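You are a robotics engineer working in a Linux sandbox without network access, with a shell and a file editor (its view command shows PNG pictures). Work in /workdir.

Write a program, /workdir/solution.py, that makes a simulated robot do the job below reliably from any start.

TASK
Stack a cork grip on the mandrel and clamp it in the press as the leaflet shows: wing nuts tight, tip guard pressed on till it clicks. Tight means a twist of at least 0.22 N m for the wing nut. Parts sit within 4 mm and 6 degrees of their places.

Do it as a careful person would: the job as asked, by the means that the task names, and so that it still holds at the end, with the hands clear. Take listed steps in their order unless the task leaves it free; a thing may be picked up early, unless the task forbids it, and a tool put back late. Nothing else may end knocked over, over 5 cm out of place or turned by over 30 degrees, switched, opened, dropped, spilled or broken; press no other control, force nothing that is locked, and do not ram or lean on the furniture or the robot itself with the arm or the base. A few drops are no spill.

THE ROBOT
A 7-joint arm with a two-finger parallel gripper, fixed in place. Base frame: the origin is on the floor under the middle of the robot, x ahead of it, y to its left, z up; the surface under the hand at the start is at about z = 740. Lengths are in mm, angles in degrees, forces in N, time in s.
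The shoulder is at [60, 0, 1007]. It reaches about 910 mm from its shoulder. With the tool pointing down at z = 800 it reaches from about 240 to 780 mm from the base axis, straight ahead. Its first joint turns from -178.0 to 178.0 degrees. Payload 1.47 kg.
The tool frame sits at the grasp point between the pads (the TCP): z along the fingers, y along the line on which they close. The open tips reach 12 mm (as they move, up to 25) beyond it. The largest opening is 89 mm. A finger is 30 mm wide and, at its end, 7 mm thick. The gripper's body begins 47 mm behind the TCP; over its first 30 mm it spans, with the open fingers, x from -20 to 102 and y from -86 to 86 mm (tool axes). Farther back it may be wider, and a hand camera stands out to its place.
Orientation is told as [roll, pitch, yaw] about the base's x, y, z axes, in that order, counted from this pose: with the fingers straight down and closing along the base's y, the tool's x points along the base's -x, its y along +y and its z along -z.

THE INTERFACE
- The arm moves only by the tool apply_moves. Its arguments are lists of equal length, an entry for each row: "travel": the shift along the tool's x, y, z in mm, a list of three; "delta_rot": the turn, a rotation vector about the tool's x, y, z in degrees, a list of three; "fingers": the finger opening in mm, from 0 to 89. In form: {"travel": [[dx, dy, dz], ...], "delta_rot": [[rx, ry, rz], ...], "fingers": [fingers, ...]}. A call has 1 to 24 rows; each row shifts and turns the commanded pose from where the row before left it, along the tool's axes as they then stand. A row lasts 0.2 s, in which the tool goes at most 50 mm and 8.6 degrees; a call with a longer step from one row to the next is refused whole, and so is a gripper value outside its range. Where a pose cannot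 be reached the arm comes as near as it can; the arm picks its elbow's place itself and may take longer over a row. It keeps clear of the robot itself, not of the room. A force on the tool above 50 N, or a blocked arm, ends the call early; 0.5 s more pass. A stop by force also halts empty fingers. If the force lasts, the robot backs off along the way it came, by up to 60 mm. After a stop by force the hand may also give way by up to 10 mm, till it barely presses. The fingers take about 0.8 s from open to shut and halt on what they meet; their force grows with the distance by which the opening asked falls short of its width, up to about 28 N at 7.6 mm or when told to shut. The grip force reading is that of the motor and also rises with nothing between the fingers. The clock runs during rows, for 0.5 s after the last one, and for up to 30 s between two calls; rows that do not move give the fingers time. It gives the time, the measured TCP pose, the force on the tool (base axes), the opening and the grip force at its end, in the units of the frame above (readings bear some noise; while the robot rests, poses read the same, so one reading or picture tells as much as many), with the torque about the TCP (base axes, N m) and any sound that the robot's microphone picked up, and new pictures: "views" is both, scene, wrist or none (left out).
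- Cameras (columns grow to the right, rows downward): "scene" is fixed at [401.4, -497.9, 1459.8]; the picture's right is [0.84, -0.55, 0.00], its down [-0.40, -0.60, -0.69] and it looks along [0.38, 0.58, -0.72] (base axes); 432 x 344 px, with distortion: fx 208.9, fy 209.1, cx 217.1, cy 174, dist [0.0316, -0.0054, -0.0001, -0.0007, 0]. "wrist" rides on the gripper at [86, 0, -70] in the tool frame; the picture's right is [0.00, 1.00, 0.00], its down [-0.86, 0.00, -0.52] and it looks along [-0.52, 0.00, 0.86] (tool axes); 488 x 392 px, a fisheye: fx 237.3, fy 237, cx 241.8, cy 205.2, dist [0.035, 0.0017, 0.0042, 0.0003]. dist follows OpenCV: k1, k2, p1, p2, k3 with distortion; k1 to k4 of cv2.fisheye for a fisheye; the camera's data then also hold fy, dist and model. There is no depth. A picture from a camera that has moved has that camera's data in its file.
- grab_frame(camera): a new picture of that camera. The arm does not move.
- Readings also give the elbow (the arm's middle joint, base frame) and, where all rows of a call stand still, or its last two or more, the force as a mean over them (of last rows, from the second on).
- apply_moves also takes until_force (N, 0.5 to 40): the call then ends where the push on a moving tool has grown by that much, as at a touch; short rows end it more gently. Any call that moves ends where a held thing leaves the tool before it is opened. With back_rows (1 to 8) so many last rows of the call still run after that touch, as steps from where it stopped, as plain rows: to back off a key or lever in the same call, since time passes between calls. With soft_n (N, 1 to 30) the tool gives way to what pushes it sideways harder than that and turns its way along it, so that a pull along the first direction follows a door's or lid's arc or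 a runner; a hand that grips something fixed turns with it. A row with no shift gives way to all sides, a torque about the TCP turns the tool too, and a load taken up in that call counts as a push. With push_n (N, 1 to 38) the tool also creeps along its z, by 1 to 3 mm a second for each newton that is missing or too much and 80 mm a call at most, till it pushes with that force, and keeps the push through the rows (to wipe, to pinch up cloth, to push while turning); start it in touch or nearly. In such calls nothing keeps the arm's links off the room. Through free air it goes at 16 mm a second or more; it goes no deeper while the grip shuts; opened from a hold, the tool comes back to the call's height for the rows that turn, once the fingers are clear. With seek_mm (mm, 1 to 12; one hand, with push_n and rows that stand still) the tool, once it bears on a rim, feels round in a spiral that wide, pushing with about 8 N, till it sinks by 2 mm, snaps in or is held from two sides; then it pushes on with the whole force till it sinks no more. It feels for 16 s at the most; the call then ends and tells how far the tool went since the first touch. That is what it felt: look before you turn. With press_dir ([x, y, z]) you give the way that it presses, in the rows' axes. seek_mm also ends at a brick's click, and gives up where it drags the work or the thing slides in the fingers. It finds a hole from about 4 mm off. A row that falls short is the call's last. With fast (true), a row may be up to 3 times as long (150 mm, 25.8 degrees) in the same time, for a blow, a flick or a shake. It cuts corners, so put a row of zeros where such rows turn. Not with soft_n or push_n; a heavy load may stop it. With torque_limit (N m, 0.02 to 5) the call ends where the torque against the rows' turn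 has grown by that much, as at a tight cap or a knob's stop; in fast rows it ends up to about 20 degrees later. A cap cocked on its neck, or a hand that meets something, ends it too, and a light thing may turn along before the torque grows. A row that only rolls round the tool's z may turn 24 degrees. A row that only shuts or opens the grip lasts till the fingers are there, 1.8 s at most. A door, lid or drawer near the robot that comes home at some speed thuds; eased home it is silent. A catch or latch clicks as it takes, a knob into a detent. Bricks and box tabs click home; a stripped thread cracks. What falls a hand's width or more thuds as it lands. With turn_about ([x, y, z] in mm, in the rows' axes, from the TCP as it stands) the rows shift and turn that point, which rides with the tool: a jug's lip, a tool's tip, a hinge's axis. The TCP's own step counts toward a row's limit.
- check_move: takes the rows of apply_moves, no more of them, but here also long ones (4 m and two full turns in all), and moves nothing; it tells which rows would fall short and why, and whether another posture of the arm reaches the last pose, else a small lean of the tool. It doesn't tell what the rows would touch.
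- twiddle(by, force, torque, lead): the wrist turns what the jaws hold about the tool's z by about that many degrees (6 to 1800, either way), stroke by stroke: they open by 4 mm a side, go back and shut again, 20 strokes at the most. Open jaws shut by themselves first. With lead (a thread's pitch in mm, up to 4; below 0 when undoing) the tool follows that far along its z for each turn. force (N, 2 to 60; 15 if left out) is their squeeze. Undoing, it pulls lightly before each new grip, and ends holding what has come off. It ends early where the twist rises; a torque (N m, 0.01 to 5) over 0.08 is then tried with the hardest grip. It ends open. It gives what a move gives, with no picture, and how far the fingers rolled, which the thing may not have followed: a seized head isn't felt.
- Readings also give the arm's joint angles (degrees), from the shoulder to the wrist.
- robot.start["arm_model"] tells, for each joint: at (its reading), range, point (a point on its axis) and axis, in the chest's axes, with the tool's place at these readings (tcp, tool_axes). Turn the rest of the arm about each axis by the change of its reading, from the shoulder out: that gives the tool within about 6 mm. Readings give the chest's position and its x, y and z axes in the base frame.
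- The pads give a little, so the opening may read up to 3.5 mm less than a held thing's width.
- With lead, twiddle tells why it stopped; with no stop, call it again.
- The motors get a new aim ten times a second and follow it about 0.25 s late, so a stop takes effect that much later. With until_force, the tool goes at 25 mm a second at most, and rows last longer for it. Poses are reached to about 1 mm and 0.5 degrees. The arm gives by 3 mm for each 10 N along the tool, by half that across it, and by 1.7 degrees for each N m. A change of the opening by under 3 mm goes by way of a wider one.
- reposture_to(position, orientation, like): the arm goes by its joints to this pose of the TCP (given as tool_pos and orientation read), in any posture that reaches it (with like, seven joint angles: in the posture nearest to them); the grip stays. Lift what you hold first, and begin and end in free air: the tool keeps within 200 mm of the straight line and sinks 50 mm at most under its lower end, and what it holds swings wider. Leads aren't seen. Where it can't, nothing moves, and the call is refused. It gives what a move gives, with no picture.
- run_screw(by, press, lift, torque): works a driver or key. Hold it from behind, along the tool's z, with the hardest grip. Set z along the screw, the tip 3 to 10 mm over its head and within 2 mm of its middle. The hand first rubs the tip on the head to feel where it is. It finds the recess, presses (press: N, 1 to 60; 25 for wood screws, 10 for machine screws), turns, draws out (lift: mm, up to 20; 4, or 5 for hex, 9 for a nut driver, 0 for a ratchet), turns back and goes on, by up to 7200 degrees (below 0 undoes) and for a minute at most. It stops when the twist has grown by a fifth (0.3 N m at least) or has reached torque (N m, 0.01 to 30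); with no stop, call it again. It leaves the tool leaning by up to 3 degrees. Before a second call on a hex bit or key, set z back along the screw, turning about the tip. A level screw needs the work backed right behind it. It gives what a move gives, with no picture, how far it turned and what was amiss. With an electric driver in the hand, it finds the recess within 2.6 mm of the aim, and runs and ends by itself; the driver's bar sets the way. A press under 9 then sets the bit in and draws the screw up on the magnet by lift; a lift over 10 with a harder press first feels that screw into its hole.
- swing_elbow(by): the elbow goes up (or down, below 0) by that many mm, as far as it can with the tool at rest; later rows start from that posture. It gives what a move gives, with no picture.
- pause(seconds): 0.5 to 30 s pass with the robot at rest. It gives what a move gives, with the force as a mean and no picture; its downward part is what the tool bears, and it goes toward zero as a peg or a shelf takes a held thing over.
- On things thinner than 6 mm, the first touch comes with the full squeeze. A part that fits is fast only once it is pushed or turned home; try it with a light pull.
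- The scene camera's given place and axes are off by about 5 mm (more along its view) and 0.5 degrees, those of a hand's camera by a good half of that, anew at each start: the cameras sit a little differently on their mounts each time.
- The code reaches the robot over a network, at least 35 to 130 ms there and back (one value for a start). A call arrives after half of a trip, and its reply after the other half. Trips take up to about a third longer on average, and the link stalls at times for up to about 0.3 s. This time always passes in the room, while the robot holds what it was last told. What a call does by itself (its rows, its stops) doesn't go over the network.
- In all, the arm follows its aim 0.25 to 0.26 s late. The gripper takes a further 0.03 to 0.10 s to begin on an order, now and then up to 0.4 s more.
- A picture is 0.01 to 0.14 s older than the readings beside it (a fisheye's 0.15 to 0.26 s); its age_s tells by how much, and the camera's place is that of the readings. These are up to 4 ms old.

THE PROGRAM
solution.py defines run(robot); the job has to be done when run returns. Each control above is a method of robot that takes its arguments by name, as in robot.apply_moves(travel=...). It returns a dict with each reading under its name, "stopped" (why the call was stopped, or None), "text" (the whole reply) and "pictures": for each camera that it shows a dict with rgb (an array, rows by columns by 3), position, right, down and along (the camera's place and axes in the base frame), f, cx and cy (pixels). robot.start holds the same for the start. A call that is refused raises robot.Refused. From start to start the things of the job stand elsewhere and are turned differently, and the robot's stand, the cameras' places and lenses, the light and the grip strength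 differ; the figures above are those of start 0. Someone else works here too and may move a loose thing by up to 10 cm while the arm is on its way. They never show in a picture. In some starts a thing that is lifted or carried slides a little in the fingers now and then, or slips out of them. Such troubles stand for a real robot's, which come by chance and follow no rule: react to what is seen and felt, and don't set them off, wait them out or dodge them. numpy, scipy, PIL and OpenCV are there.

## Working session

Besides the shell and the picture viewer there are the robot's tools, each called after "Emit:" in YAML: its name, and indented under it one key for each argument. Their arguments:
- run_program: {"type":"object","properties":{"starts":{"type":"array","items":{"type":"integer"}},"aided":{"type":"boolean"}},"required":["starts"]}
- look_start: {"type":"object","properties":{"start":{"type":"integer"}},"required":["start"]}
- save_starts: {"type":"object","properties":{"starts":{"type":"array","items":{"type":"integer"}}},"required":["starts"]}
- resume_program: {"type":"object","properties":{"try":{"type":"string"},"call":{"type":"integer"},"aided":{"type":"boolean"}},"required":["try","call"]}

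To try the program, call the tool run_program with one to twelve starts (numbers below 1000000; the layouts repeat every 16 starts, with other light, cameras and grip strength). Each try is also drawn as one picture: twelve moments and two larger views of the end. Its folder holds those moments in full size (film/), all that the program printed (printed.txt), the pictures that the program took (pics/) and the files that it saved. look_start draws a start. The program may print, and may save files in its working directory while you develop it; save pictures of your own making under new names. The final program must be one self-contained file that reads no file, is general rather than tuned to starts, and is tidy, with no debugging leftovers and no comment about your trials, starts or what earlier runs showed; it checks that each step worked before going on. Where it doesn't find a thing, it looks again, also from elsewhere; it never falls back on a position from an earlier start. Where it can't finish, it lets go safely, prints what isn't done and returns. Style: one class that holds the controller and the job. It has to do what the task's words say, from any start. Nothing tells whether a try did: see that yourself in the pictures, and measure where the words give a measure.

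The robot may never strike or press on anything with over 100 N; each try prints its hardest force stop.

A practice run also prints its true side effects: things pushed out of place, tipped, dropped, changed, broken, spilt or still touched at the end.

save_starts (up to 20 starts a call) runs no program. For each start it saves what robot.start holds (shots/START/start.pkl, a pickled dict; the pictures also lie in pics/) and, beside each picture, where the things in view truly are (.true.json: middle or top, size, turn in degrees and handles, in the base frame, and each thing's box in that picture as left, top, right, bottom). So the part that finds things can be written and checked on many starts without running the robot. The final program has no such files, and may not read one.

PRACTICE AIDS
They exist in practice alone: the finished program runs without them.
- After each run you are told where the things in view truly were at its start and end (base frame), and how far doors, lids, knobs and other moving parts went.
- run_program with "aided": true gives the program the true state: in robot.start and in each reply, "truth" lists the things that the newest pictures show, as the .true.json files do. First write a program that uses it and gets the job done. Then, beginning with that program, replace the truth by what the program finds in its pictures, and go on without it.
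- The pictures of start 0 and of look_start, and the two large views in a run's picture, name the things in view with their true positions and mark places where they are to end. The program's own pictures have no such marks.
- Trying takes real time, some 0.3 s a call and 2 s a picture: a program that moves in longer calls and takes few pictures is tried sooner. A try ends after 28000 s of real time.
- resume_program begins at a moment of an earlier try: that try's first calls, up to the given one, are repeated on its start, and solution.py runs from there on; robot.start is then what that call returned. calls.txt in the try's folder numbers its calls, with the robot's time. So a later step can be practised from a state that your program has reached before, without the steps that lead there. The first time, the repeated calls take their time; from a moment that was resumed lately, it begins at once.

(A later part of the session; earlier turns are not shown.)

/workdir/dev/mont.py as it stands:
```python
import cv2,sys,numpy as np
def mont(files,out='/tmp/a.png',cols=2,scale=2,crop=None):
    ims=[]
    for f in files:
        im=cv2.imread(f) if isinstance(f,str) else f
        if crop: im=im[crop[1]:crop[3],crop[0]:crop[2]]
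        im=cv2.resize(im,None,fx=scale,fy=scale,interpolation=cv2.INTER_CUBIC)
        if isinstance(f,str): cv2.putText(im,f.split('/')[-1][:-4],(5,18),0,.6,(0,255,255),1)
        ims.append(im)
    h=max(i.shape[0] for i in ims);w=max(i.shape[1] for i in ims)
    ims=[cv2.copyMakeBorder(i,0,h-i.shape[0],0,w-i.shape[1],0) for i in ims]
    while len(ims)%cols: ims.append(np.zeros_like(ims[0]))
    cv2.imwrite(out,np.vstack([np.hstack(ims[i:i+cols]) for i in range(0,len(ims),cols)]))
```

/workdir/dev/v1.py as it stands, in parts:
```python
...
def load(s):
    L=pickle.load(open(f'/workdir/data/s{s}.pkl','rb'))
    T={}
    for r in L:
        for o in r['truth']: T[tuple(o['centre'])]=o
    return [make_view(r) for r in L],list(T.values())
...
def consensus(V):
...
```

View /workdir/start0/pics/000_scene.png

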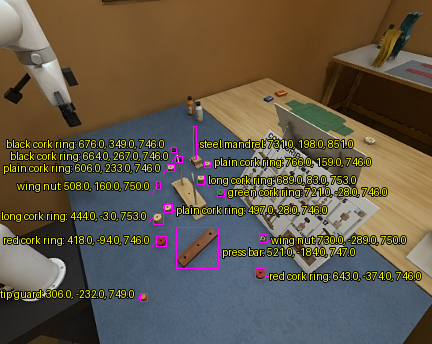

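```bash
cd /workdir; cat solution.py | tail -40; cat > /tmp/t.py <<'E'
import sys; sys.path.insert(0,'/workdir/dev')
from v1 import *
from mont import mont
V,T=load(0)
for o in T: print({k:v for k,v in o.items() if k not in('box',)})
mont([v.rgb[...,::-1].copy() for v in V],cols=3,scale=1.3)
r=pickle.load(open('/workdir/data/s0.pkl','rb'))[0]
print({k:(v if k not in('pictures','truth','text') else '..') for k,v in r.items()})
print({k:v for k,v in r['pictures']['wrist'].items() if k!='rgb'})
E
python3 /tmp/t.py
```

```text
        while tr:
            if len(tr)<=24: s.cp,s.cR=np.array(p,float),R
            last=len(tr)<=24
            s.take(s.robot.apply_moves(travel=tr[:24],delta_rot=ro[:24],fingers=[s.gap]*len(tr[:24]),views=views if last else 'none',**k))
            tr,ro=tr[24:],ro[24:]
            if s.r['stopped']: break
        return s.r
    def fine(s,p,R,n=3,tol=.15,verbose=False):
        p=np.array(p,float)
        for i in range(n):
            e=p-s.p; rv=Rot.from_matrix(R@s.R.T).as_rotvec()
            if verbose: print('  err',e,np.degrees(rv))
            if np.linalg.norm(e)<tol and np.linalg.norm(rv)<.002: break
            s.go(s.cp+e,Rot.from_rotvec(rv).as_matrix()@s.cR)
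    def by(s,d,**k): return s.go(s.cp+np.array(d,float),**k)
    def hold(s,n=3,**k):
        if 'gap' in k: s.gap=float(k.pop('gap'))
        k.setdefault('views','none')
        return s.take(s.robot.apply_moves(travel=[[0,0,0]]*n,delta_rot=[[0,0,0]]*n,fingers=[s.gap]*n,**k))
class C(B):
    def take(s,r):
        s.r=r; s.p=np.array(r['tool_pos'],float); s.R=ori(*r['orientation']); return r
def run(robot):
    b=C(robot,89.)
    L=[];M=[]
    def snap(p,psi,th):
        b.go(p,hand(psi,th),views='wrist',still=2); L.append({k:v for k,v in b.r.items() if k!='text'})
    b.repo([450,0,1100],hand(0),[0,-10,0,100,0,90,0])
    def polar(r,a,z): return [r*np.cos(np.radians(a)),r*np.sin(np.radians(a)),z]
    for r,a,th in [(430,0,15),(430,-38,15),(690,-28,24),(720,0,26),(690,28,24),(430,38,15)]:
        snap(polar(r,a,1030),a,th)
    snap([560,130,1000],100,10); snap([600,0,1000],0,0); snap([560,-130,1000],-100,10)
    pickle.dump(L,open('views.pkl','wb'))
    def log(tag): M.append((tag,b.cp.copy(),b.p.copy(),np.degrees(Rot.from_matrix(b.R@b.cR.T).as_rotvec()),b.r['joint angles']))
    b.go([600,30,1010],hand(0)); log('arrive'); b.hold(3); log('hold'); b.hold(5); log('hold')
    for k in range(2): b.by([0,0,-10],step=2); log('down')
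    for d in ([1,0,0],[1,0,0],[1,0,0],[1,0,0],[-1,0,0],[-1,0,0],[-1,0,0],[-1,0,0],[0,1,0],[0,1,0],[0,1,0],[0,1,0],[0,-1,0],[0,-1,0],[0,-1,0],[0,-1,0]): b.by(d); log('side')
    for k in range(3):
        b.by([0,0,8]); log('up'); b.by([0,0,-8],step=1); log('down')
    pickle.dump(M,open('moves.pkl','wb'))
{'name': 'steel mandrel', 'centre': [731.0, 198.0, 851.0], 'size': [6.0, 6.0, 212.0], 'yaw': 90.0, 'tilt': 1, 'foot_top_z': [745.0, 957.0]}
{'name': 'black cork ring', 'centre': [664.0, 267.0, 746.0], 'size': [32.0, 32.0, 13.0], 'yaw': -89.0, 'tilt': 0, 'foot_top_z': [740.0, 753.0]}
{'name': 'red cork ring', 'centre': [643.0, -374.0, 746.0], 'size': [32.0, 32.0, 13.0], 'yaw': -79.0, 'tilt': 0, 'foot_top_z': [740.0, 753.0]}
{'name': 'plain cork ring', 'centre': [766.0, 159.0, 746.0], 'size': [32.0, 32.0, 13.0], 'yaw': 92.0, 'tilt': 0, 'foot_top_z': [740.0, 753.0]}
{'name': 'plain cork ring', 'centre': [497.0, 28.0, 746.0], 'size': [32.0, 32.0, 13.0], 'yaw': -106.0, 'tilt': 0, 'foot_top_z': [740.0, 753.0]}
{'name': 'long cork ring', 'centre': [689.0, 83.0, 753.0], 'size': [32.0, 32.0, 25.0], 'yaw': 4.0, 'tilt': 0, 'foot_top_z': [740.0, 765.0]}
{'name': 'green cork ring', 'centre': [721.0, -28.0, 746.0], 'size': [32.0, 32.0, 13.0], 'yaw': 134.0, 'tilt': 0, 'foot_top_z': [740.0, 753.0]}
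{'name': 'long cork ring', 'centre': [444.0, -3.0, 753.0], 'size': [32.0, 32.0, 25.0], 'yaw': -173.0, 'tilt': 0, 'foot_top_z': [740.0, 765.0]}
{'name': 'plain cork ring', 'centre': [606.0, 233.0, 746.0], 'size': [32.0, 32.0, 13.0], 'yaw': -105.0, 'tilt': 0, 'foot_top_z': [740.0, 753.0]}
{'name': 'red cork ring', 'centre': [418.0, -94.0, 746.0], 'size': [32.0, 32.0, 13.0], 'yaw': -139.0, 'tilt': 0, 'foot_top_z': [740.0, 753.0]}
{'name': 'black cork ring', 'centre': [676.0, 349.0, 746.0], 'size': [32.0, 32.0, 13.0], 'yaw': 50.0, 'tilt': 0, 'foot_top_z': [740.0, 753.0]}
{'name': 'press bar', 'centre': [521.0, -184.0, 747.0], 'size': [164.0, 40.0, 15.0], 'yaw': 12.0, 'tilt': 0, 'foot_top_z': [740.0, 755.0]}
{'name': 'wing nut', 'centre': [508.0, 160.0, 750.0], 'size': [39.0, 16.0, 20.0], 'yaw': 52.0, 'tilt': 0, 'foot_top_z': [740.0, 760.0]}
{'name': 'wing nut', 'centre': [730.0, -289.0, 750.0], 'size': [39.0, 16.0, 20.0], 'yaw': 12.0, 'tilt': 0, 'foot_top_z': [740.0, 760.0]}
{'name': 'tip guard', 'centre': [306.0, -232.0, 749.0], 'size': [16.0, 16.0, 18.0], 'yaw': 137.0, 'tilt': 0, 'foot_top_z': [740.0, 758.0]}
{'name': 'cork grip leaflet', 'centre': [869.0, -254.0, 873.0], 'size': [420.0, 193.0, 265.0], 'yaw': -91.0, 'tilt': 0, 'foot_top_z': [740.0, 1005.0]}
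{'stopped': None, 't': 4.8, 'tool_pos': [430.7, 0.7, 1031.0], 'orientation': [-0.1, 15.1, 179.9], 'force': [-0.4, -0.3, 0.0], 'mean force': [0.29, -0.16, -0.51], 'torque': [-0.03, -0.03, -0.02], 'finger_gap': 88.6, 'grip_force': 0.0, 'joint angles': [0.9, -33.2, -0.6, 141.1, -0.5, 57.1, 0.6], 'elbow': [-57.1, -4.7, 1281.9], "joints allow a turn about the tool's z of": [200.0, -230.0], 'chest position': [0.0, -0.1, 1006.9], 'chest axes': [[1.0, 0.0, 0.0], [0.0, 1.0, 0.0], [0.0, 0.0, 1.0]], 'truth': '..', 'pictures': '..'}
{'position': array([ 4.9580e+02, -3.0000e-01,  1.1207e+03]), 'right': array([-1.1e-03, -1.0e+00, -8.0e-04]), 'down': array([-9.612e-01,  9.000e-04,  2.758e-01]), 'along': array([-0.2758,  0.0011, -0.9612]), 'f': 237.3, 'cx': 241.8, 'cy': 205.2, 'fy': 237.0, 'dist': array([0.035 , 0.0017, 0.0042, 0.0003]), 'model': 'fisheye', 'age_s': 0.154}
```

View /tmp/a.png

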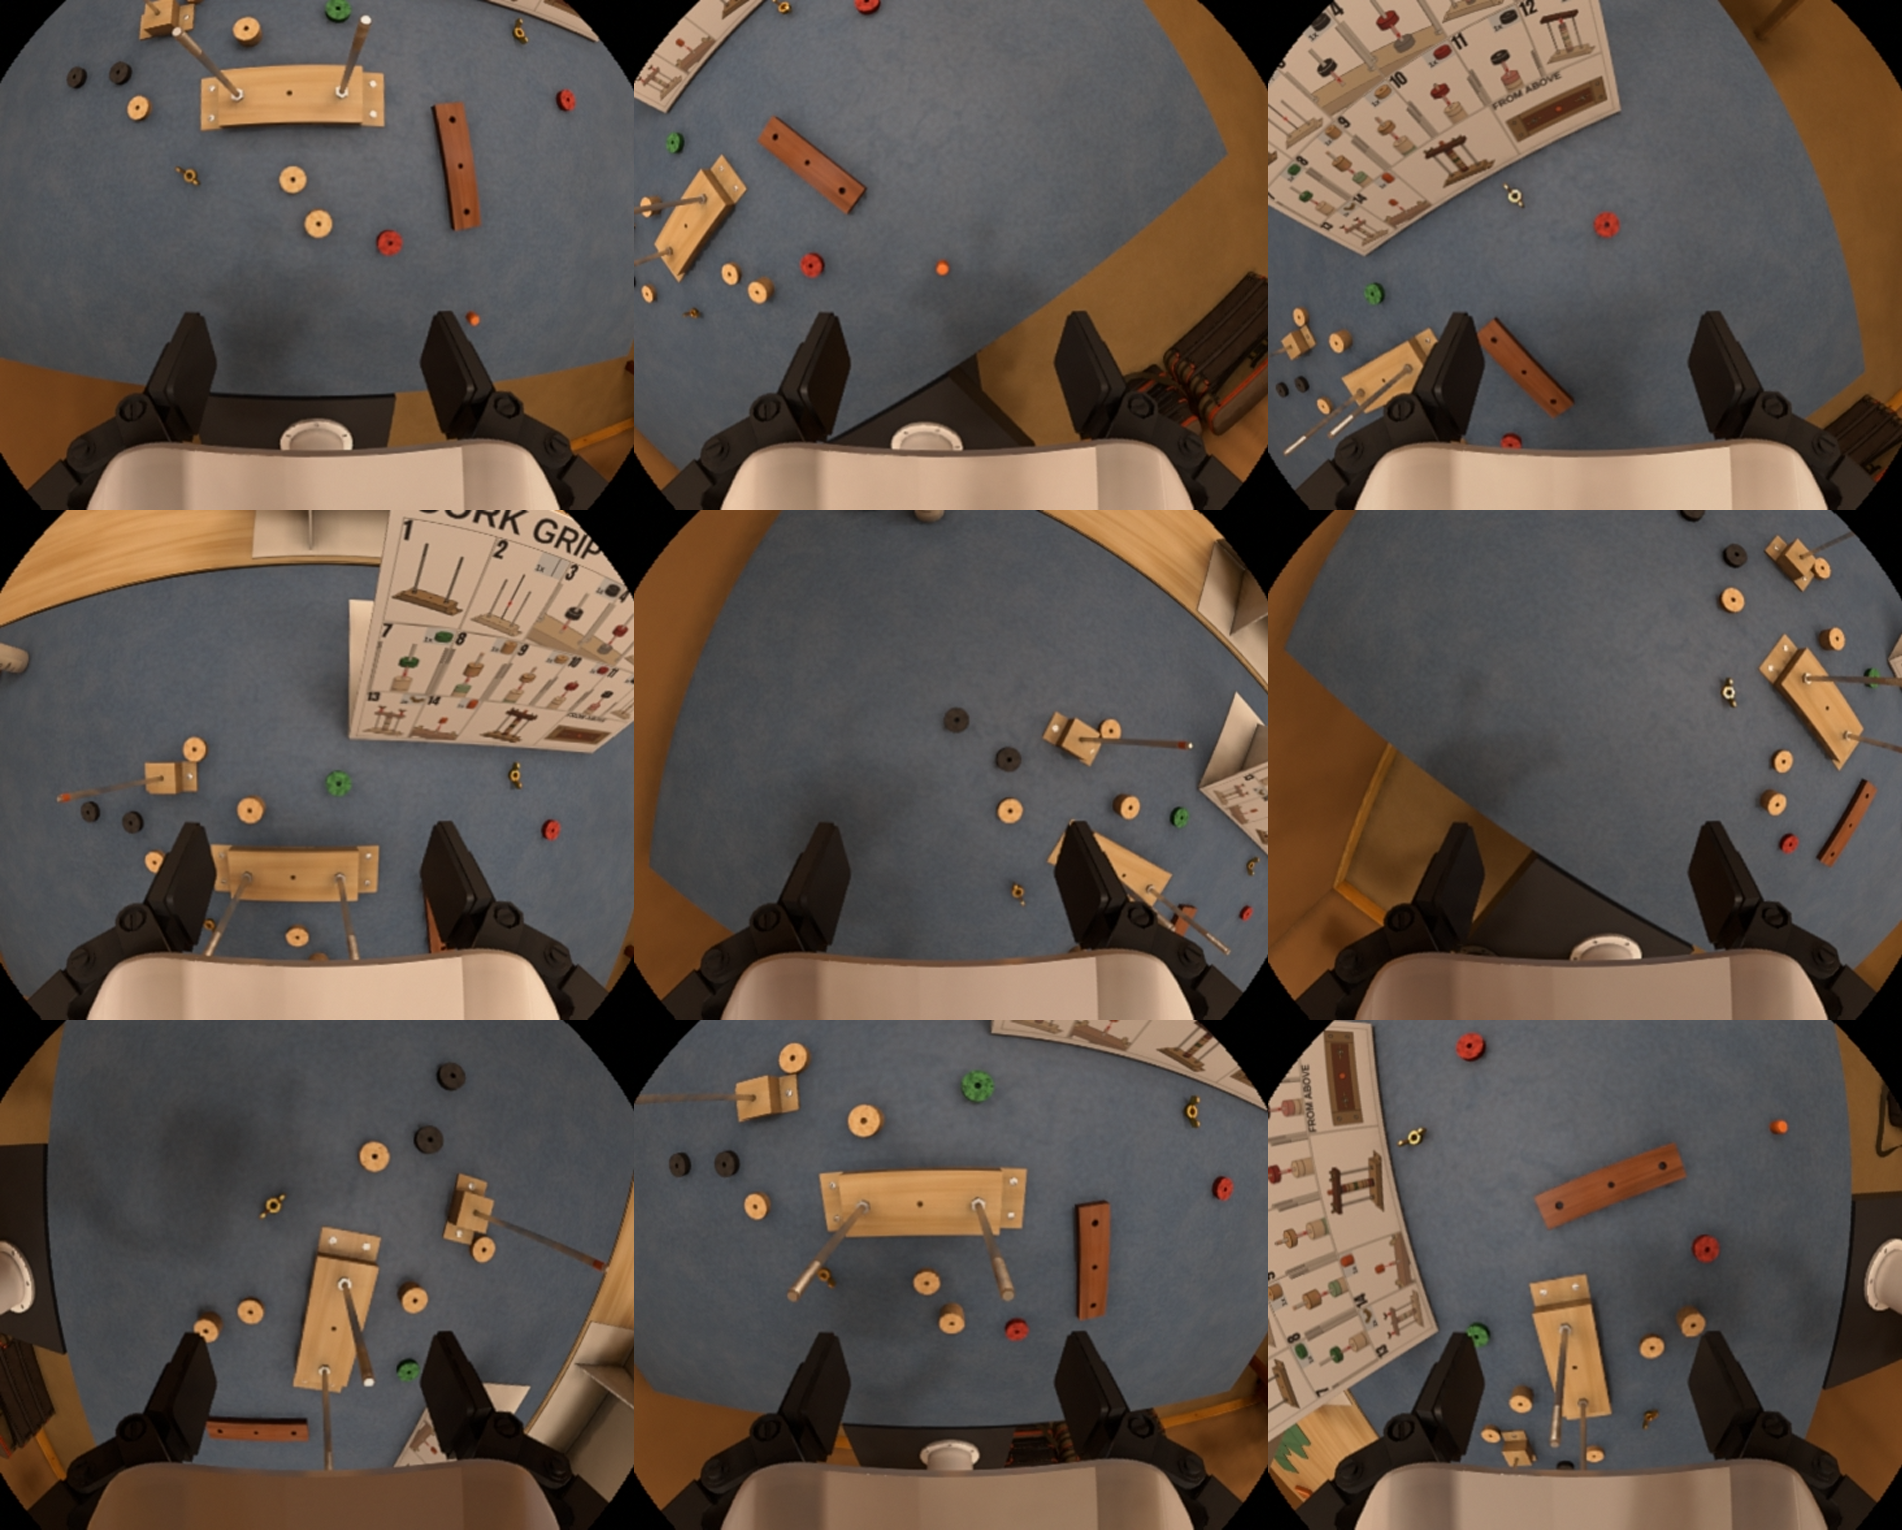

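```bash
cd /workdir; cat > /tmp/t.py <<'E'
import sys; sys.path.insert(0,'/workdir/dev')
from v1 import *
from mont import mont
ims=[]
for s in range(16):
    V,T=load(s); L,odd,n=consensus(V)
    im=np.clip(np.exp(L)*[70,90,120],0,255).astype(np.uint8)[::-1,::-1,::-1].copy()
    im[(n==0)[::-1,::-1]]=0
    cv2.putText(im,str(s),(5,25),0,1,(0,255,255),2)
    ims.append(im[:, 40:-40])
mont(ims[:9],cols=3,scale=1.15,out='/tmp/a.png'); mont(ims[9:],cols=3,scale=1.15,out='/tmp/b.png')
E
python3 /tmp/t.py
```

```text
(no output)
```

View /tmp/a.png

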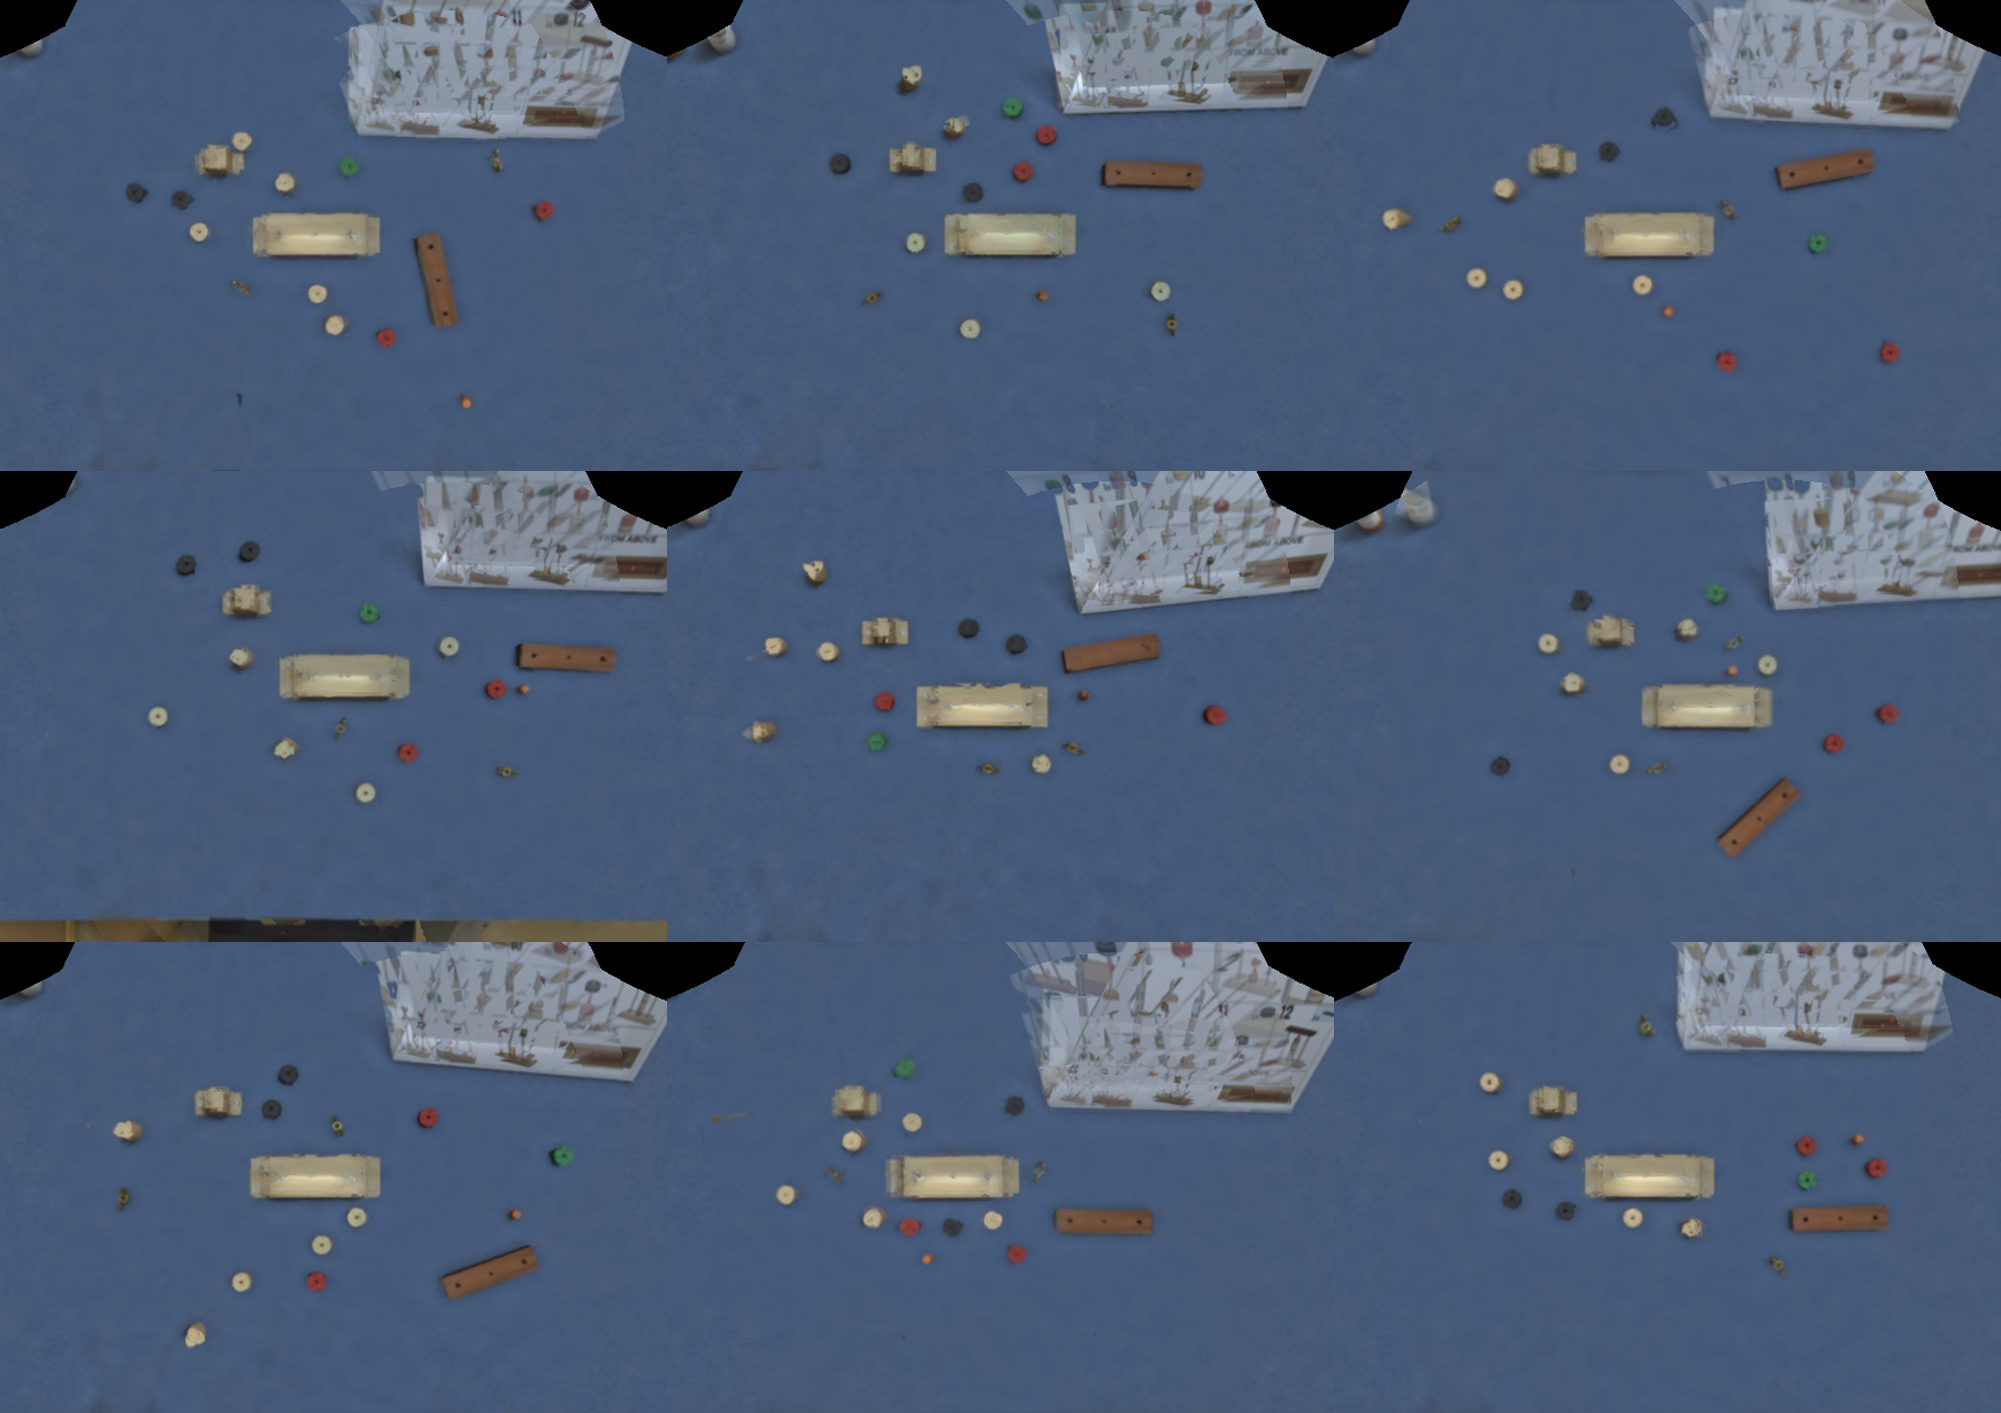

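View /tmp/b.png

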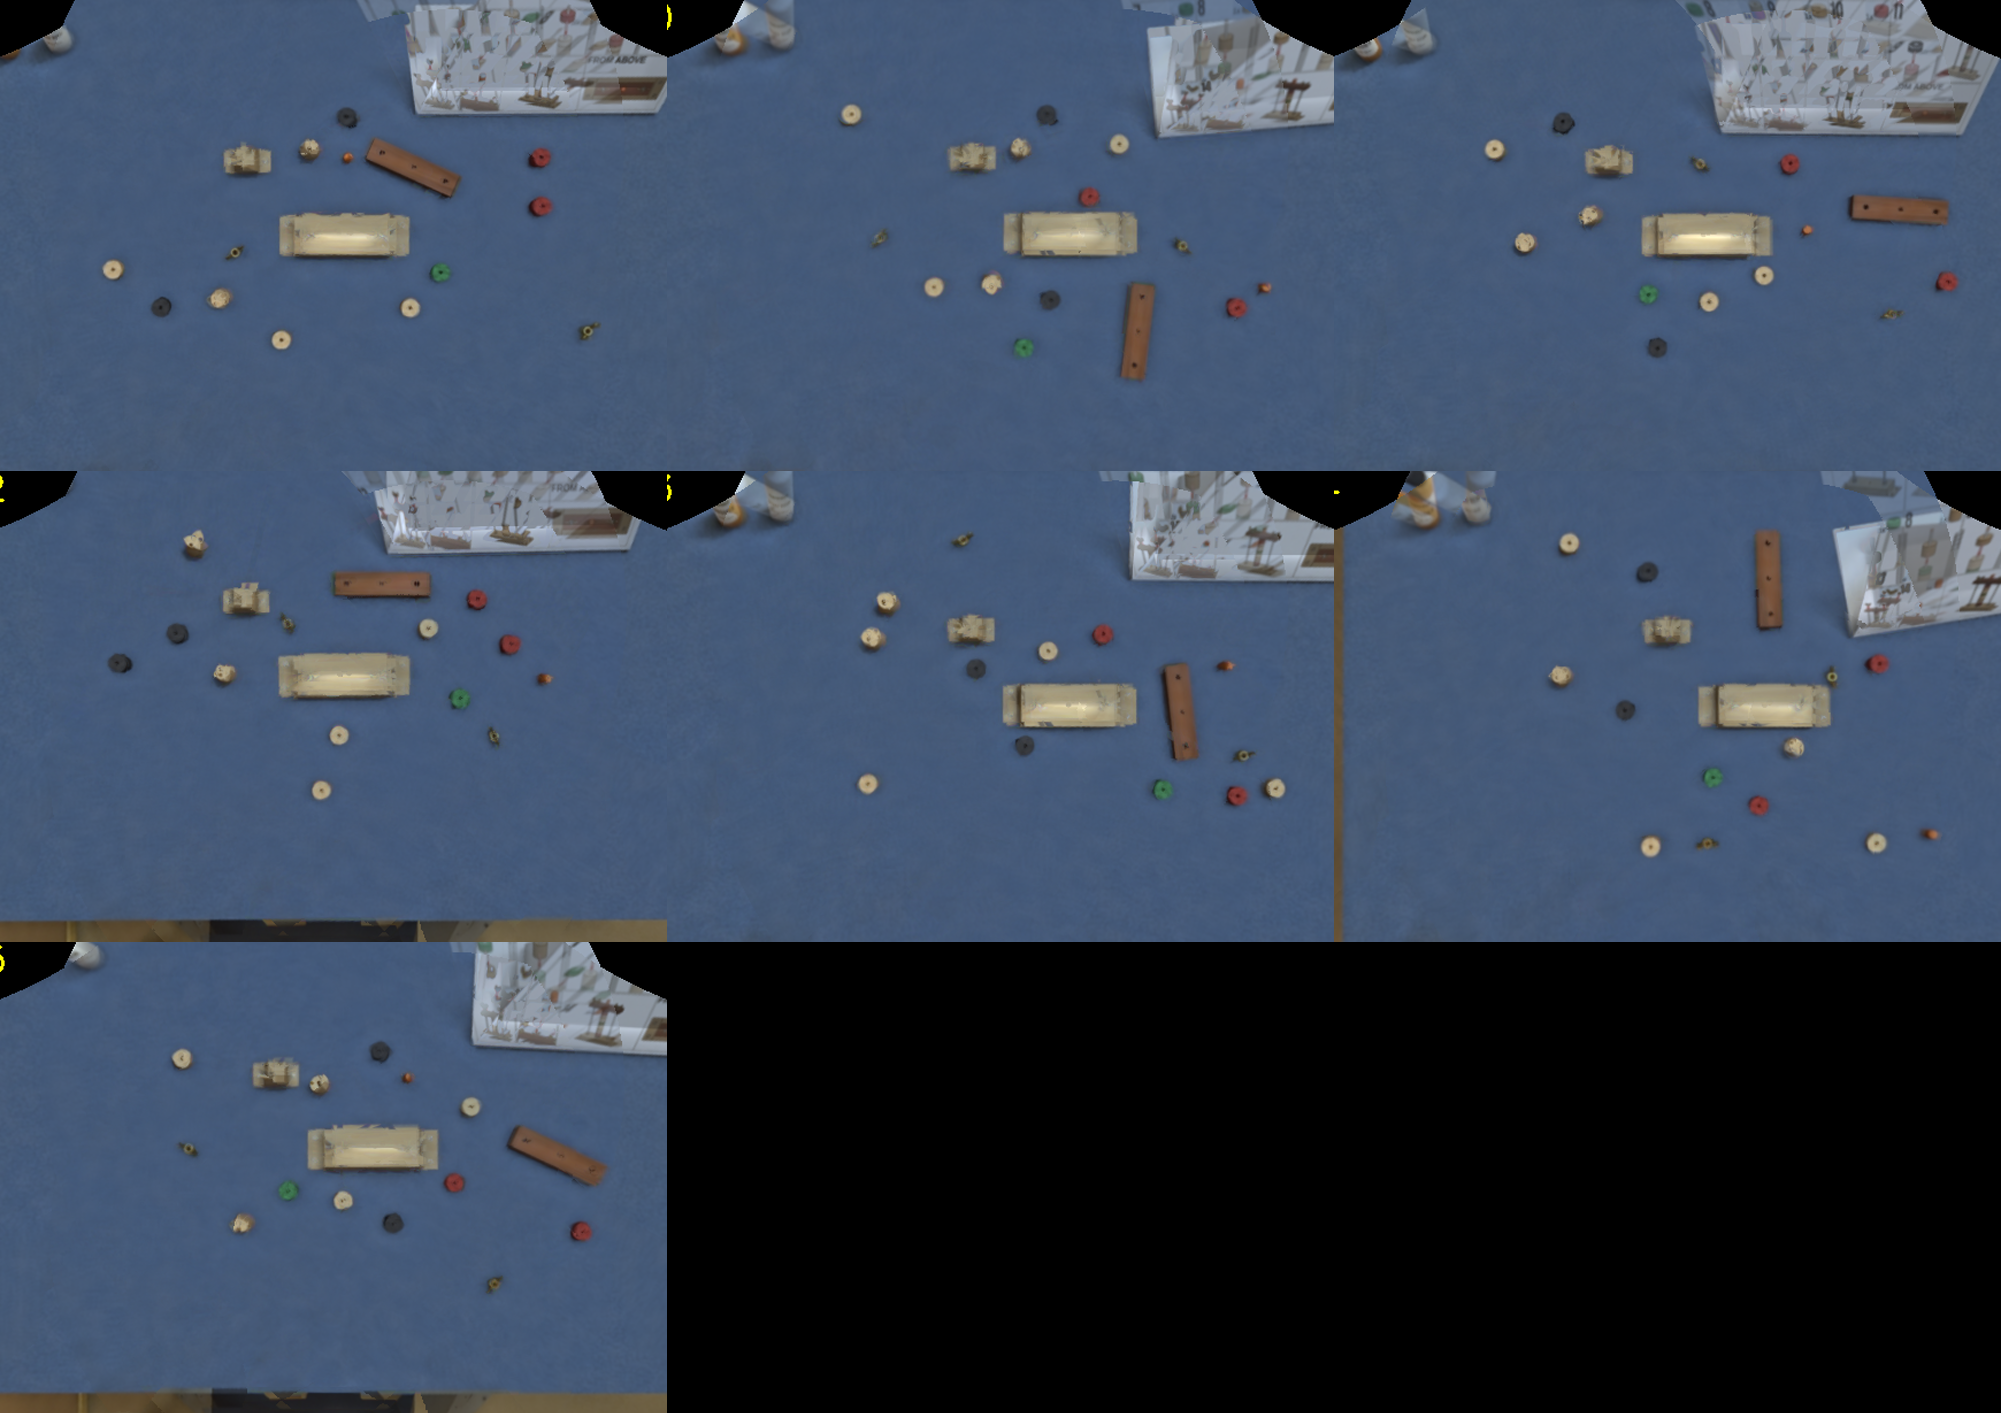

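```bash
cd /workdir/runs; for r in 008 009 010 011 012 013 014 021 022; do echo $r $(ls ${r}_start0) : $(ls ${r}_start0/pics | grep wrist.png | tr '\n' ' '); done; cut -c1-230 021_start0/printed.txt | tail -45
```

```text
008 calls.txt film film.png pics printed.txt solution.py : 152_wrist.png 154_wrist.png 161_wrist.png 188_wrist.png 195_wrist.png 222_wrist.png 229_wrist.png 256_wrist.png 263_wrist.png 289_wrist.png 296_wrist.png 322_wrist.png 328_wrist.png 355_wrist.png 361_wrist.png 387_wrist.png 394_wrist.png 420_wrist.png 426_wrist.png 451_wrist.png 453_wrist.png 457_wrist.png 459_wrist.png 463_wrist.png
009 calls.txt film film.png pics printed.txt solution.py : 153_wrist.png 155_wrist.png 156_wrist.png 157_wrist.png 164_wrist.png 182_wrist.png 189_wrist.png 198_wrist.png 205_wrist.png 214_wrist.png 220_wrist.png 233_wrist.png 240_wrist.png 257_wrist.png 264_wrist.png 273_wrist.png 279_wrist.png 288_wrist.png 295_wrist.png 303_wrist.png 310_wrist.png
010 calls.txt film film.png pics printed.txt solution.py : 000_wrist.png
011 calls.txt film film.png pics printed.txt solution.py : 281_wrist.png 282_wrist.png
012 calls.txt film film.png pics printed.txt solution.py : 282_wrist.png 285_wrist.png 292_wrist.png 301_wrist.png 309_wrist.png 343_wrist.png 350_wrist.png 366_wrist.png 368_wrist.png
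013 calls.txt film film.png pics printed.txt solution.py : 369_wrist.png 373_wrist.png 375_wrist.png 380_wrist.png 384_wrist.png
014 calls.txt film film.png pics printed.txt solution.py : 385_wrist.png 388_wrist.png 390_wrist.png 391_wrist.png 395_wrist.png 397_wrist.png 400_wrist.png
021 calls.txt film film.png pics printed.txt solution.py : 507_wrist.png 509_wrist.png 510_wrist.png 511_wrist.png 512_wrist.png 513_wrist.png 514_wrist.png 515_wrist.png 517_wrist.png 518_wrist.png 519_wrist.png 520_wrist.png 521_wrist.png 522_wrist.png 523_wrist.png 524_wrist.png 525_wrist.png 526_wrist.png 527_wrist.png 528_wrist.png 529_wrist.png 530_wrist.png 531_wrist.png 533_wrist.png 534_wrist.png 536_wrist.png 537_wrist.png
022 calls.txt film film.png pics printed.txt solution.py : 538_wrist.png 539_wrist.png 541_wrist.png 542_wrist.png 543_wrist.png 544_wrist.png 545_wrist.png 547_wrist.png 550_wrist.png 551_wrist.png 555_wrist.png 557_wrist.png 560_wrist.png 561_wrist.png 562_wrist.png 563_wrist.png 564_wrist.png 565_wrist.png 566_wrist.png 568_wrist.png 569_wrist.png 570_wrist.png 571_wrist.png 572_wrist.png 573_wrist.png 574_wrist.png 575_wrist.png
open 703.8 19.0 [0.01, 0.0, 0.02] 46.1 [(90.0, 25.0), (-30.0, -155.0)]  real 18
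back 706.1 -160.8 [0.01, -0.02, 0.0] 46.1 [(90.0, 26.0), (-30.0, -155.0)]  real 30
wait 708.8 -160.9 [-0.02, 0.03, 0.01] 46.1 [(90.0, 26.0), (-30.0, -155.0)]  real 34
wait 711.4 -160.9 [0.03, -0.01, -0.01] 46.1 [(90.0, 26.0), (-30.0, -155.0)]  real 37
wait 713.9 -160.9 [0.0, 0.02, -0.03] 46.1 [(90.0, 26.0), (-30.0, -155.0)]  real 41
wait 716.5 -160.9 [0.0, 0.01, 0.0] 46.1 [(90.0, 26.0), (-30.0, -155.0)]  real 44
over 717.8 -155.1 [-0.03, -0.04, 0.02] 46.1 [(90.0, 26.0), (-30.0, -155.0)]  real 48
closed 719.9 -155.1 [0.02, -0.01, 0.03] 3.3 [(90.0, 26.0), (-30.0, -155.0)]  real 56
n2 720.9 -158.6 [0.01, 0.04, 0.13] 3.3 [(90.0, 26.0), (-30.0, -158.0)]  real 66
n2 721.9 -162.7 [0.06, 0.0, 0.2] 3.3 [(90.0, 26.0), (-30.0, -162.0)]  real 75
n2 722.8 -166.6 [0.02, 0.01, 0.16] 3.3 [(90.0, 26.0), (-30.0, -166.0)]  real 84
n2 723.8 -170.5 [0.01, 0.03, 0.23] 3.3 [(90.0, 26.0), (-30.0, -170.0)]  real 92
n2 724.8 -174.7 [-0.01, -0.05, 0.29] 3.6 [(90.0, 26.0), (-30.0, -174.0)]  real 100
n2 725.7 -178.6 [-0.02, -0.01, 0.27] 3.6 [(90.0, 26.0), (-30.0, -178.0)]  real 109
n2 726.7 177.5 [-0.01, 0.05, 0.27] 3.6 [(90.0, 26.0), (-30.0, 178.0)]  real 117
n2 727.7 173.3 [-0.05, -0.01, 0.3] 3.6 [(90.0, 26.0), (-30.0, 174.0)]  real 125
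n2 728.6 169.4 [-0.01, 0.02, 0.28] 3.6 [(90.0, 27.0), (-30.0, 170.0)]  real 133
n2 729.6 165.6 [-0.01, 0.01, 0.32] 3.6 [(90.0, 27.0), (-30.0, 166.0)]  real 141
n2 730.5 161.5 [0.01, 0.0, 0.34] 3.6 [(90.0, 27.0), (-30.0, 162.0)]  real 148
n2 731.5 157.3 [0.0, 0.02, 0.29] 3.6 [(90.0, 27.0), (-30.0, 158.0)]  real 156
n2 732.5 153.6 [-0.04, -0.12, 0.37] 3.6 [(90.0, 27.0), (-30.0, 154.0)]  real 163
n2 733.4 149.4 [-0.02, -0.02, 0.36] 3.6 [(90.0, 27.0), (-30.0, 150.0)]  real 172
open 735.7 149.1 [-0.03, 0.02, -0.01] 45.9 [(90.0, 27.0), (-30.0, 150.0)]  real 182
wait 738.4 149.2 [0.01, 0.03, 0.04] 45.9 [(90.0, 27.0), (-30.0, 150.0)]  real 185
wait 741.0 149.2 [-0.01, -0.01, 0.0] 45.9 [(90.0, 27.0), (-30.0, 150.0)]  real 189
wait 743.5 149.2 [0.01, 0.0, 0.01] 45.9 [(90.0, 27.0), (-30.0, 150.0)]  real 192
```

```bash
cd /workdir/runs; for r in 007 013 014 022; do echo == $r; sed -n '/^def run/,$p' ${r}_start0/solution.py | cut -c1-220; done; cat > /tmp/t.py <<'E'
import sys; sys.path.insert(0,'/workdir/dev')
from mont import mont
import glob
f=lambda r,n:f'/workdir/runs/{r:03d}_start0/pics/{n:03d}_wrist.png'
print(sorted(glob.glob('/workdir/runs/00[567]_start0/pics/*wrist.png')))
mont([f(12,282),f(12,285),f(12,292),f(12,366),f(13,373),f(13,375),f(14,385),f(14,388),f(14,390),f(14,391),f(14,395),f(14,400)],cols=4,scale=2.0,crop=(120,110,364,350))
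E
python3 /tmp/t.py
```

```text
== 007
def run(robot):
    t0=time.time()
    b=B(robot,0.)
    b.by([0,0,-8],step=1,until_force=6); b.show('seat'); b.hold(views='wrist'); b.truth('mandrel')
    b.hold(1,gap=40); b.by([0,0,60],views='wrist',still=2); b.show(); b.truth('mandrel')
    R=hand(0)
    b.go([600,30,1000],R,views='wrist',still=2); b.go([560,30,990],R,views='wrist',still=2)
    Rg=hand(-30)
    b.go([640,250,1000],Rg); b.go([664,266.3,900],Rg,gap=50); g=np.array([664,266.3,767.]); b.go(g+[0,0,30],Rg,views='wrist',still=2);b.go(g,Rg); b.fine(g,Rg,n=2)
    b.hold(1,gap=0,views='wrist'); b.show('closed'); b.truth('black')
    off=b.R.T@(np.array([664,266.3,740])-b.p); print(off)
    b.go([650,250,1010],R,views='wrist',still=2); b.show(); b.truth('black')
    T=np.array([600.4,29.4,955.])
    b.go(T+[0,0,25]-R@off,R,views='wrist',still=2); b.truth('black','mandrel')
    for d in [(0,0),(1.5,0),(-1.5,0),(0,1.5),(0,-1.5),(0,0)]:
        p=T+[d[0],d[1],4]-R@off
        b.go(p,R); b.fine(p,R,n=1); b.hold(views='wrist' if d==(0,0) else 'none'); print(d,'ring',b.p+b.R@off)
        b.by([0,0,-12],step=1,until_force=2); b.show('   down');  print('    ring',b.p+b.R@off)
        b.by([0,0,p[2]-b.cp[2]])
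    b.by([0,0,-55],step=2.5,until_force=4,views='wrist'); b.show('   down');  print('    ring',b.p+b.R@off); b.truth('black','mandrel')
    b.hold(3,gap=45,views='wrist'); b.show('open'); b.truth('black','mandrel'); print(b.r['text'])
    b.by([0,0,80],views='both',still=2); b.show(); b.truth('black','mandrel')
    print(time.time()-t0)
== 013
def run(robot):
    t0=time.time()
    b=B(robot,54.)
    T=np.array([600.2,29.8,955.]); top=765+12.7*9
    g,R=grasp_pose((520.8,-184.5),11.7,0,742)
    b.go(g,R,until_force=6); b.fine(g,R,n=1)
    b.hold(1,gap=0); b.show('closed'); off=b.R.T@(np.array([520.8,-184.5,740])-b.p); off[1]=0; print(off)
    b.by([0,0,35],views='wrist',still=2); b.go(g+[0,0,240],R); R=hand(-90)
    b.go(T+[0,0,20]-R@off,R,views='wrist',still=2); b.show(); b.truth('bar')
    peck(b,T,R,off)
    b.hold(views='wrist'); b.truth('bar','mandrel')
    p=np.array([600.0,29.9,945])-R@off
    b.go(p,R); b.fine(p,R,n=2); 
    b.by([0,0,-32],step=1.5,until_force=4,views='wrist'); b.show('   down');  print('    bar',b.p+b.R@off); b.truth('bar','mandrel')
    print(time.time()-t0)
== 014
def run(robot):
    t0=time.time()
    b=B(robot,0.)
    b.hold(1,gap=52); b.by([0,0,55],views='wrist',still=2); b.truth('bar','mandrel','nut')
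    g,R=grasp_pose((508,159.5),52,0,741.5)
    b.go(g+[0,0,230],R,gap=30); b.go(g+[0,0,80],R,views='wrist',still=2); b.truth('nut');  b.go(g+[0,0,40],R,views='wrist',still=2)
    b.go(g,R,until_force=6); b.fine(g,R,n=1)
    b.hold(1,gap=0); b.show('closed'); off=b.R.T@(np.array([508,159.5,740])-b.p); off[1]=0; print(off)
    b.by([0,0,35],views='wrist',still=2); b.truth('nut'); b.go(g+[0,0,225],R); R=hand(-90)
    T=np.array([600.3,89.7,941.5])
    b.go(T+[0,0,25]-R@off,R,views='wrist',still=2); b.show(); b.truth('nut')
    p=T+[0,0,4]-R@off; b.go(p,R); b.fine(p,R,n=1)
    b.by([0,0,-12],step=1,until_force=4,views='wrist'); b.show('touch'); print(b.p+b.R@off); b.truth('nut')
    print(time.time()-t0)
== 022
def run(robot):
    t0=time.time()
    b=B(robot,46.)
    def yaws(): return [(o['centre'][1],o['yaw']) for o in b.r['truth'] if 'nut' in o['name']]
    def log(tag): print(tag,b.r['t'],b.r['orientation'][2],b.r['torque'],b.r['finger_gap'],yaws(),b.r.get('heard',''),'real',round(time.time()-t0))
    R=hand(27); p=np.array([600.3,89.9,967]); b.go(p+[0,0,20],R,views='wrist'); log('over'); b.go(p,R); b.hold(1,gap=0,views='wrist'); log('closed')
    for k in range(8):
        roll(b,3,step=1.5,views='wrist'); log('n1')
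        if abs(b.r['torque'][2])>.7: break
    b.hold(1,gap=46); b.by([0,0,25],views='wrist'); log('open')
    g,R=grasp_pose((306.3,-232.3),-37,0,746)
    b.go([450,-100,995],R); b.go(g+[0,0,150],R,gap=32); b.go(g+[0,0,80],R,views='wrist',still=2); b.truth('guard');  b.go(g+[0,0,40],R,views='wrist',still=2)
    b.go(g,R,until_force=6); b.fine(g,R,n=1)
    b.hold(1,gap=0); b.show('closed'); off=b.R.T@(np.array([306.3,-232.3,740])-b.p); off[1]=0; print(off)
    b.by([0,0,35],views='wrist',still=2); b.truth('guard'); b.go(g+[0,0,230],R); R=hand(0)
    T=np.array([600.3,29.9,955])
    b.go(T+[0,0,25]-R@off,R,views='wrist',still=2); b.show(); b.truth('guard','mandrel')
    p=T+[0,0,3]-R@off; b.go(p,R); b.fine(p,R,n=1)
    for k in range(16):
        b.by([0,0,-1.5],step=1,views='wrist'); b.show('push'); b.truth('guard')
        if 'heard' in b.r or b.r['force'][2]>30: break
    print(time.time()-t0)
['/workdir/runs/005_start0/pics/000_wrist.png', '/workdir/runs/005_start0/pics/022_wrist.png', '/workdir/runs/005_start0/pics/034_wrist.png', '/workdir/runs/005_start0/pics/035_wrist.png', '/workdir/runs/005_start0/pics/041_wrist.png', '/workdir/runs/005_start0/pics/047_wrist.png', '/workdir/runs/005_start0/pics/052_wrist.png', '/workdir/runs/005_start0/pics/053_wrist.png', '/workdir/runs/006_start0/pics/000_wrist.png', '/workdir/runs/006_start0/pics/002_wrist.png', '/workdir/runs/006_start0/pics/007_wrist.png', '/workdir/runs/006_start0/pics/008_wrist.png', '/workdir/runs/006_start0/pics/013_wrist.png', '/workdir/runs/006_start0/pics/020_wrist.png', '/workdir/runs/006_start0/pics/025_wrist.png', '/workdir/runs/006_start0/pics/088_wrist.png', '/workdir/runs/006_start0/pics/092_wrist.png', '/workdir/runs/007_start0/pics/093_wrist.png', '/workdir/runs/007_start0/pics/096_wrist.png',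 '/workdir/runs/007_start0/pics/098_wrist.png', '/workdir/runs/007_start0/pics/100_wrist.png', '/workdir/runs/007_start0/pics/101_wrist.png', '/workdir/runs/007_start0/pics/105_wrist.png', '/workdir/runs/007_start0/pics/110_wrist.png', '/workdir/runs/007_start0/pics/111_wrist.png', '/workdir/runs/007_start0/pics/112_wrist.png', '/workdir/runs/007_start0/pics/116_wrist.png', '/workdir/runs/007_start0/pics/145_wrist.png', '/workdir/runs/007_start0/pics/148_wrist.png', '/workdir/runs/007_start0/pics/150_wrist.png', '/workdir/runs/007_start0/pics/151_wrist.png']
```

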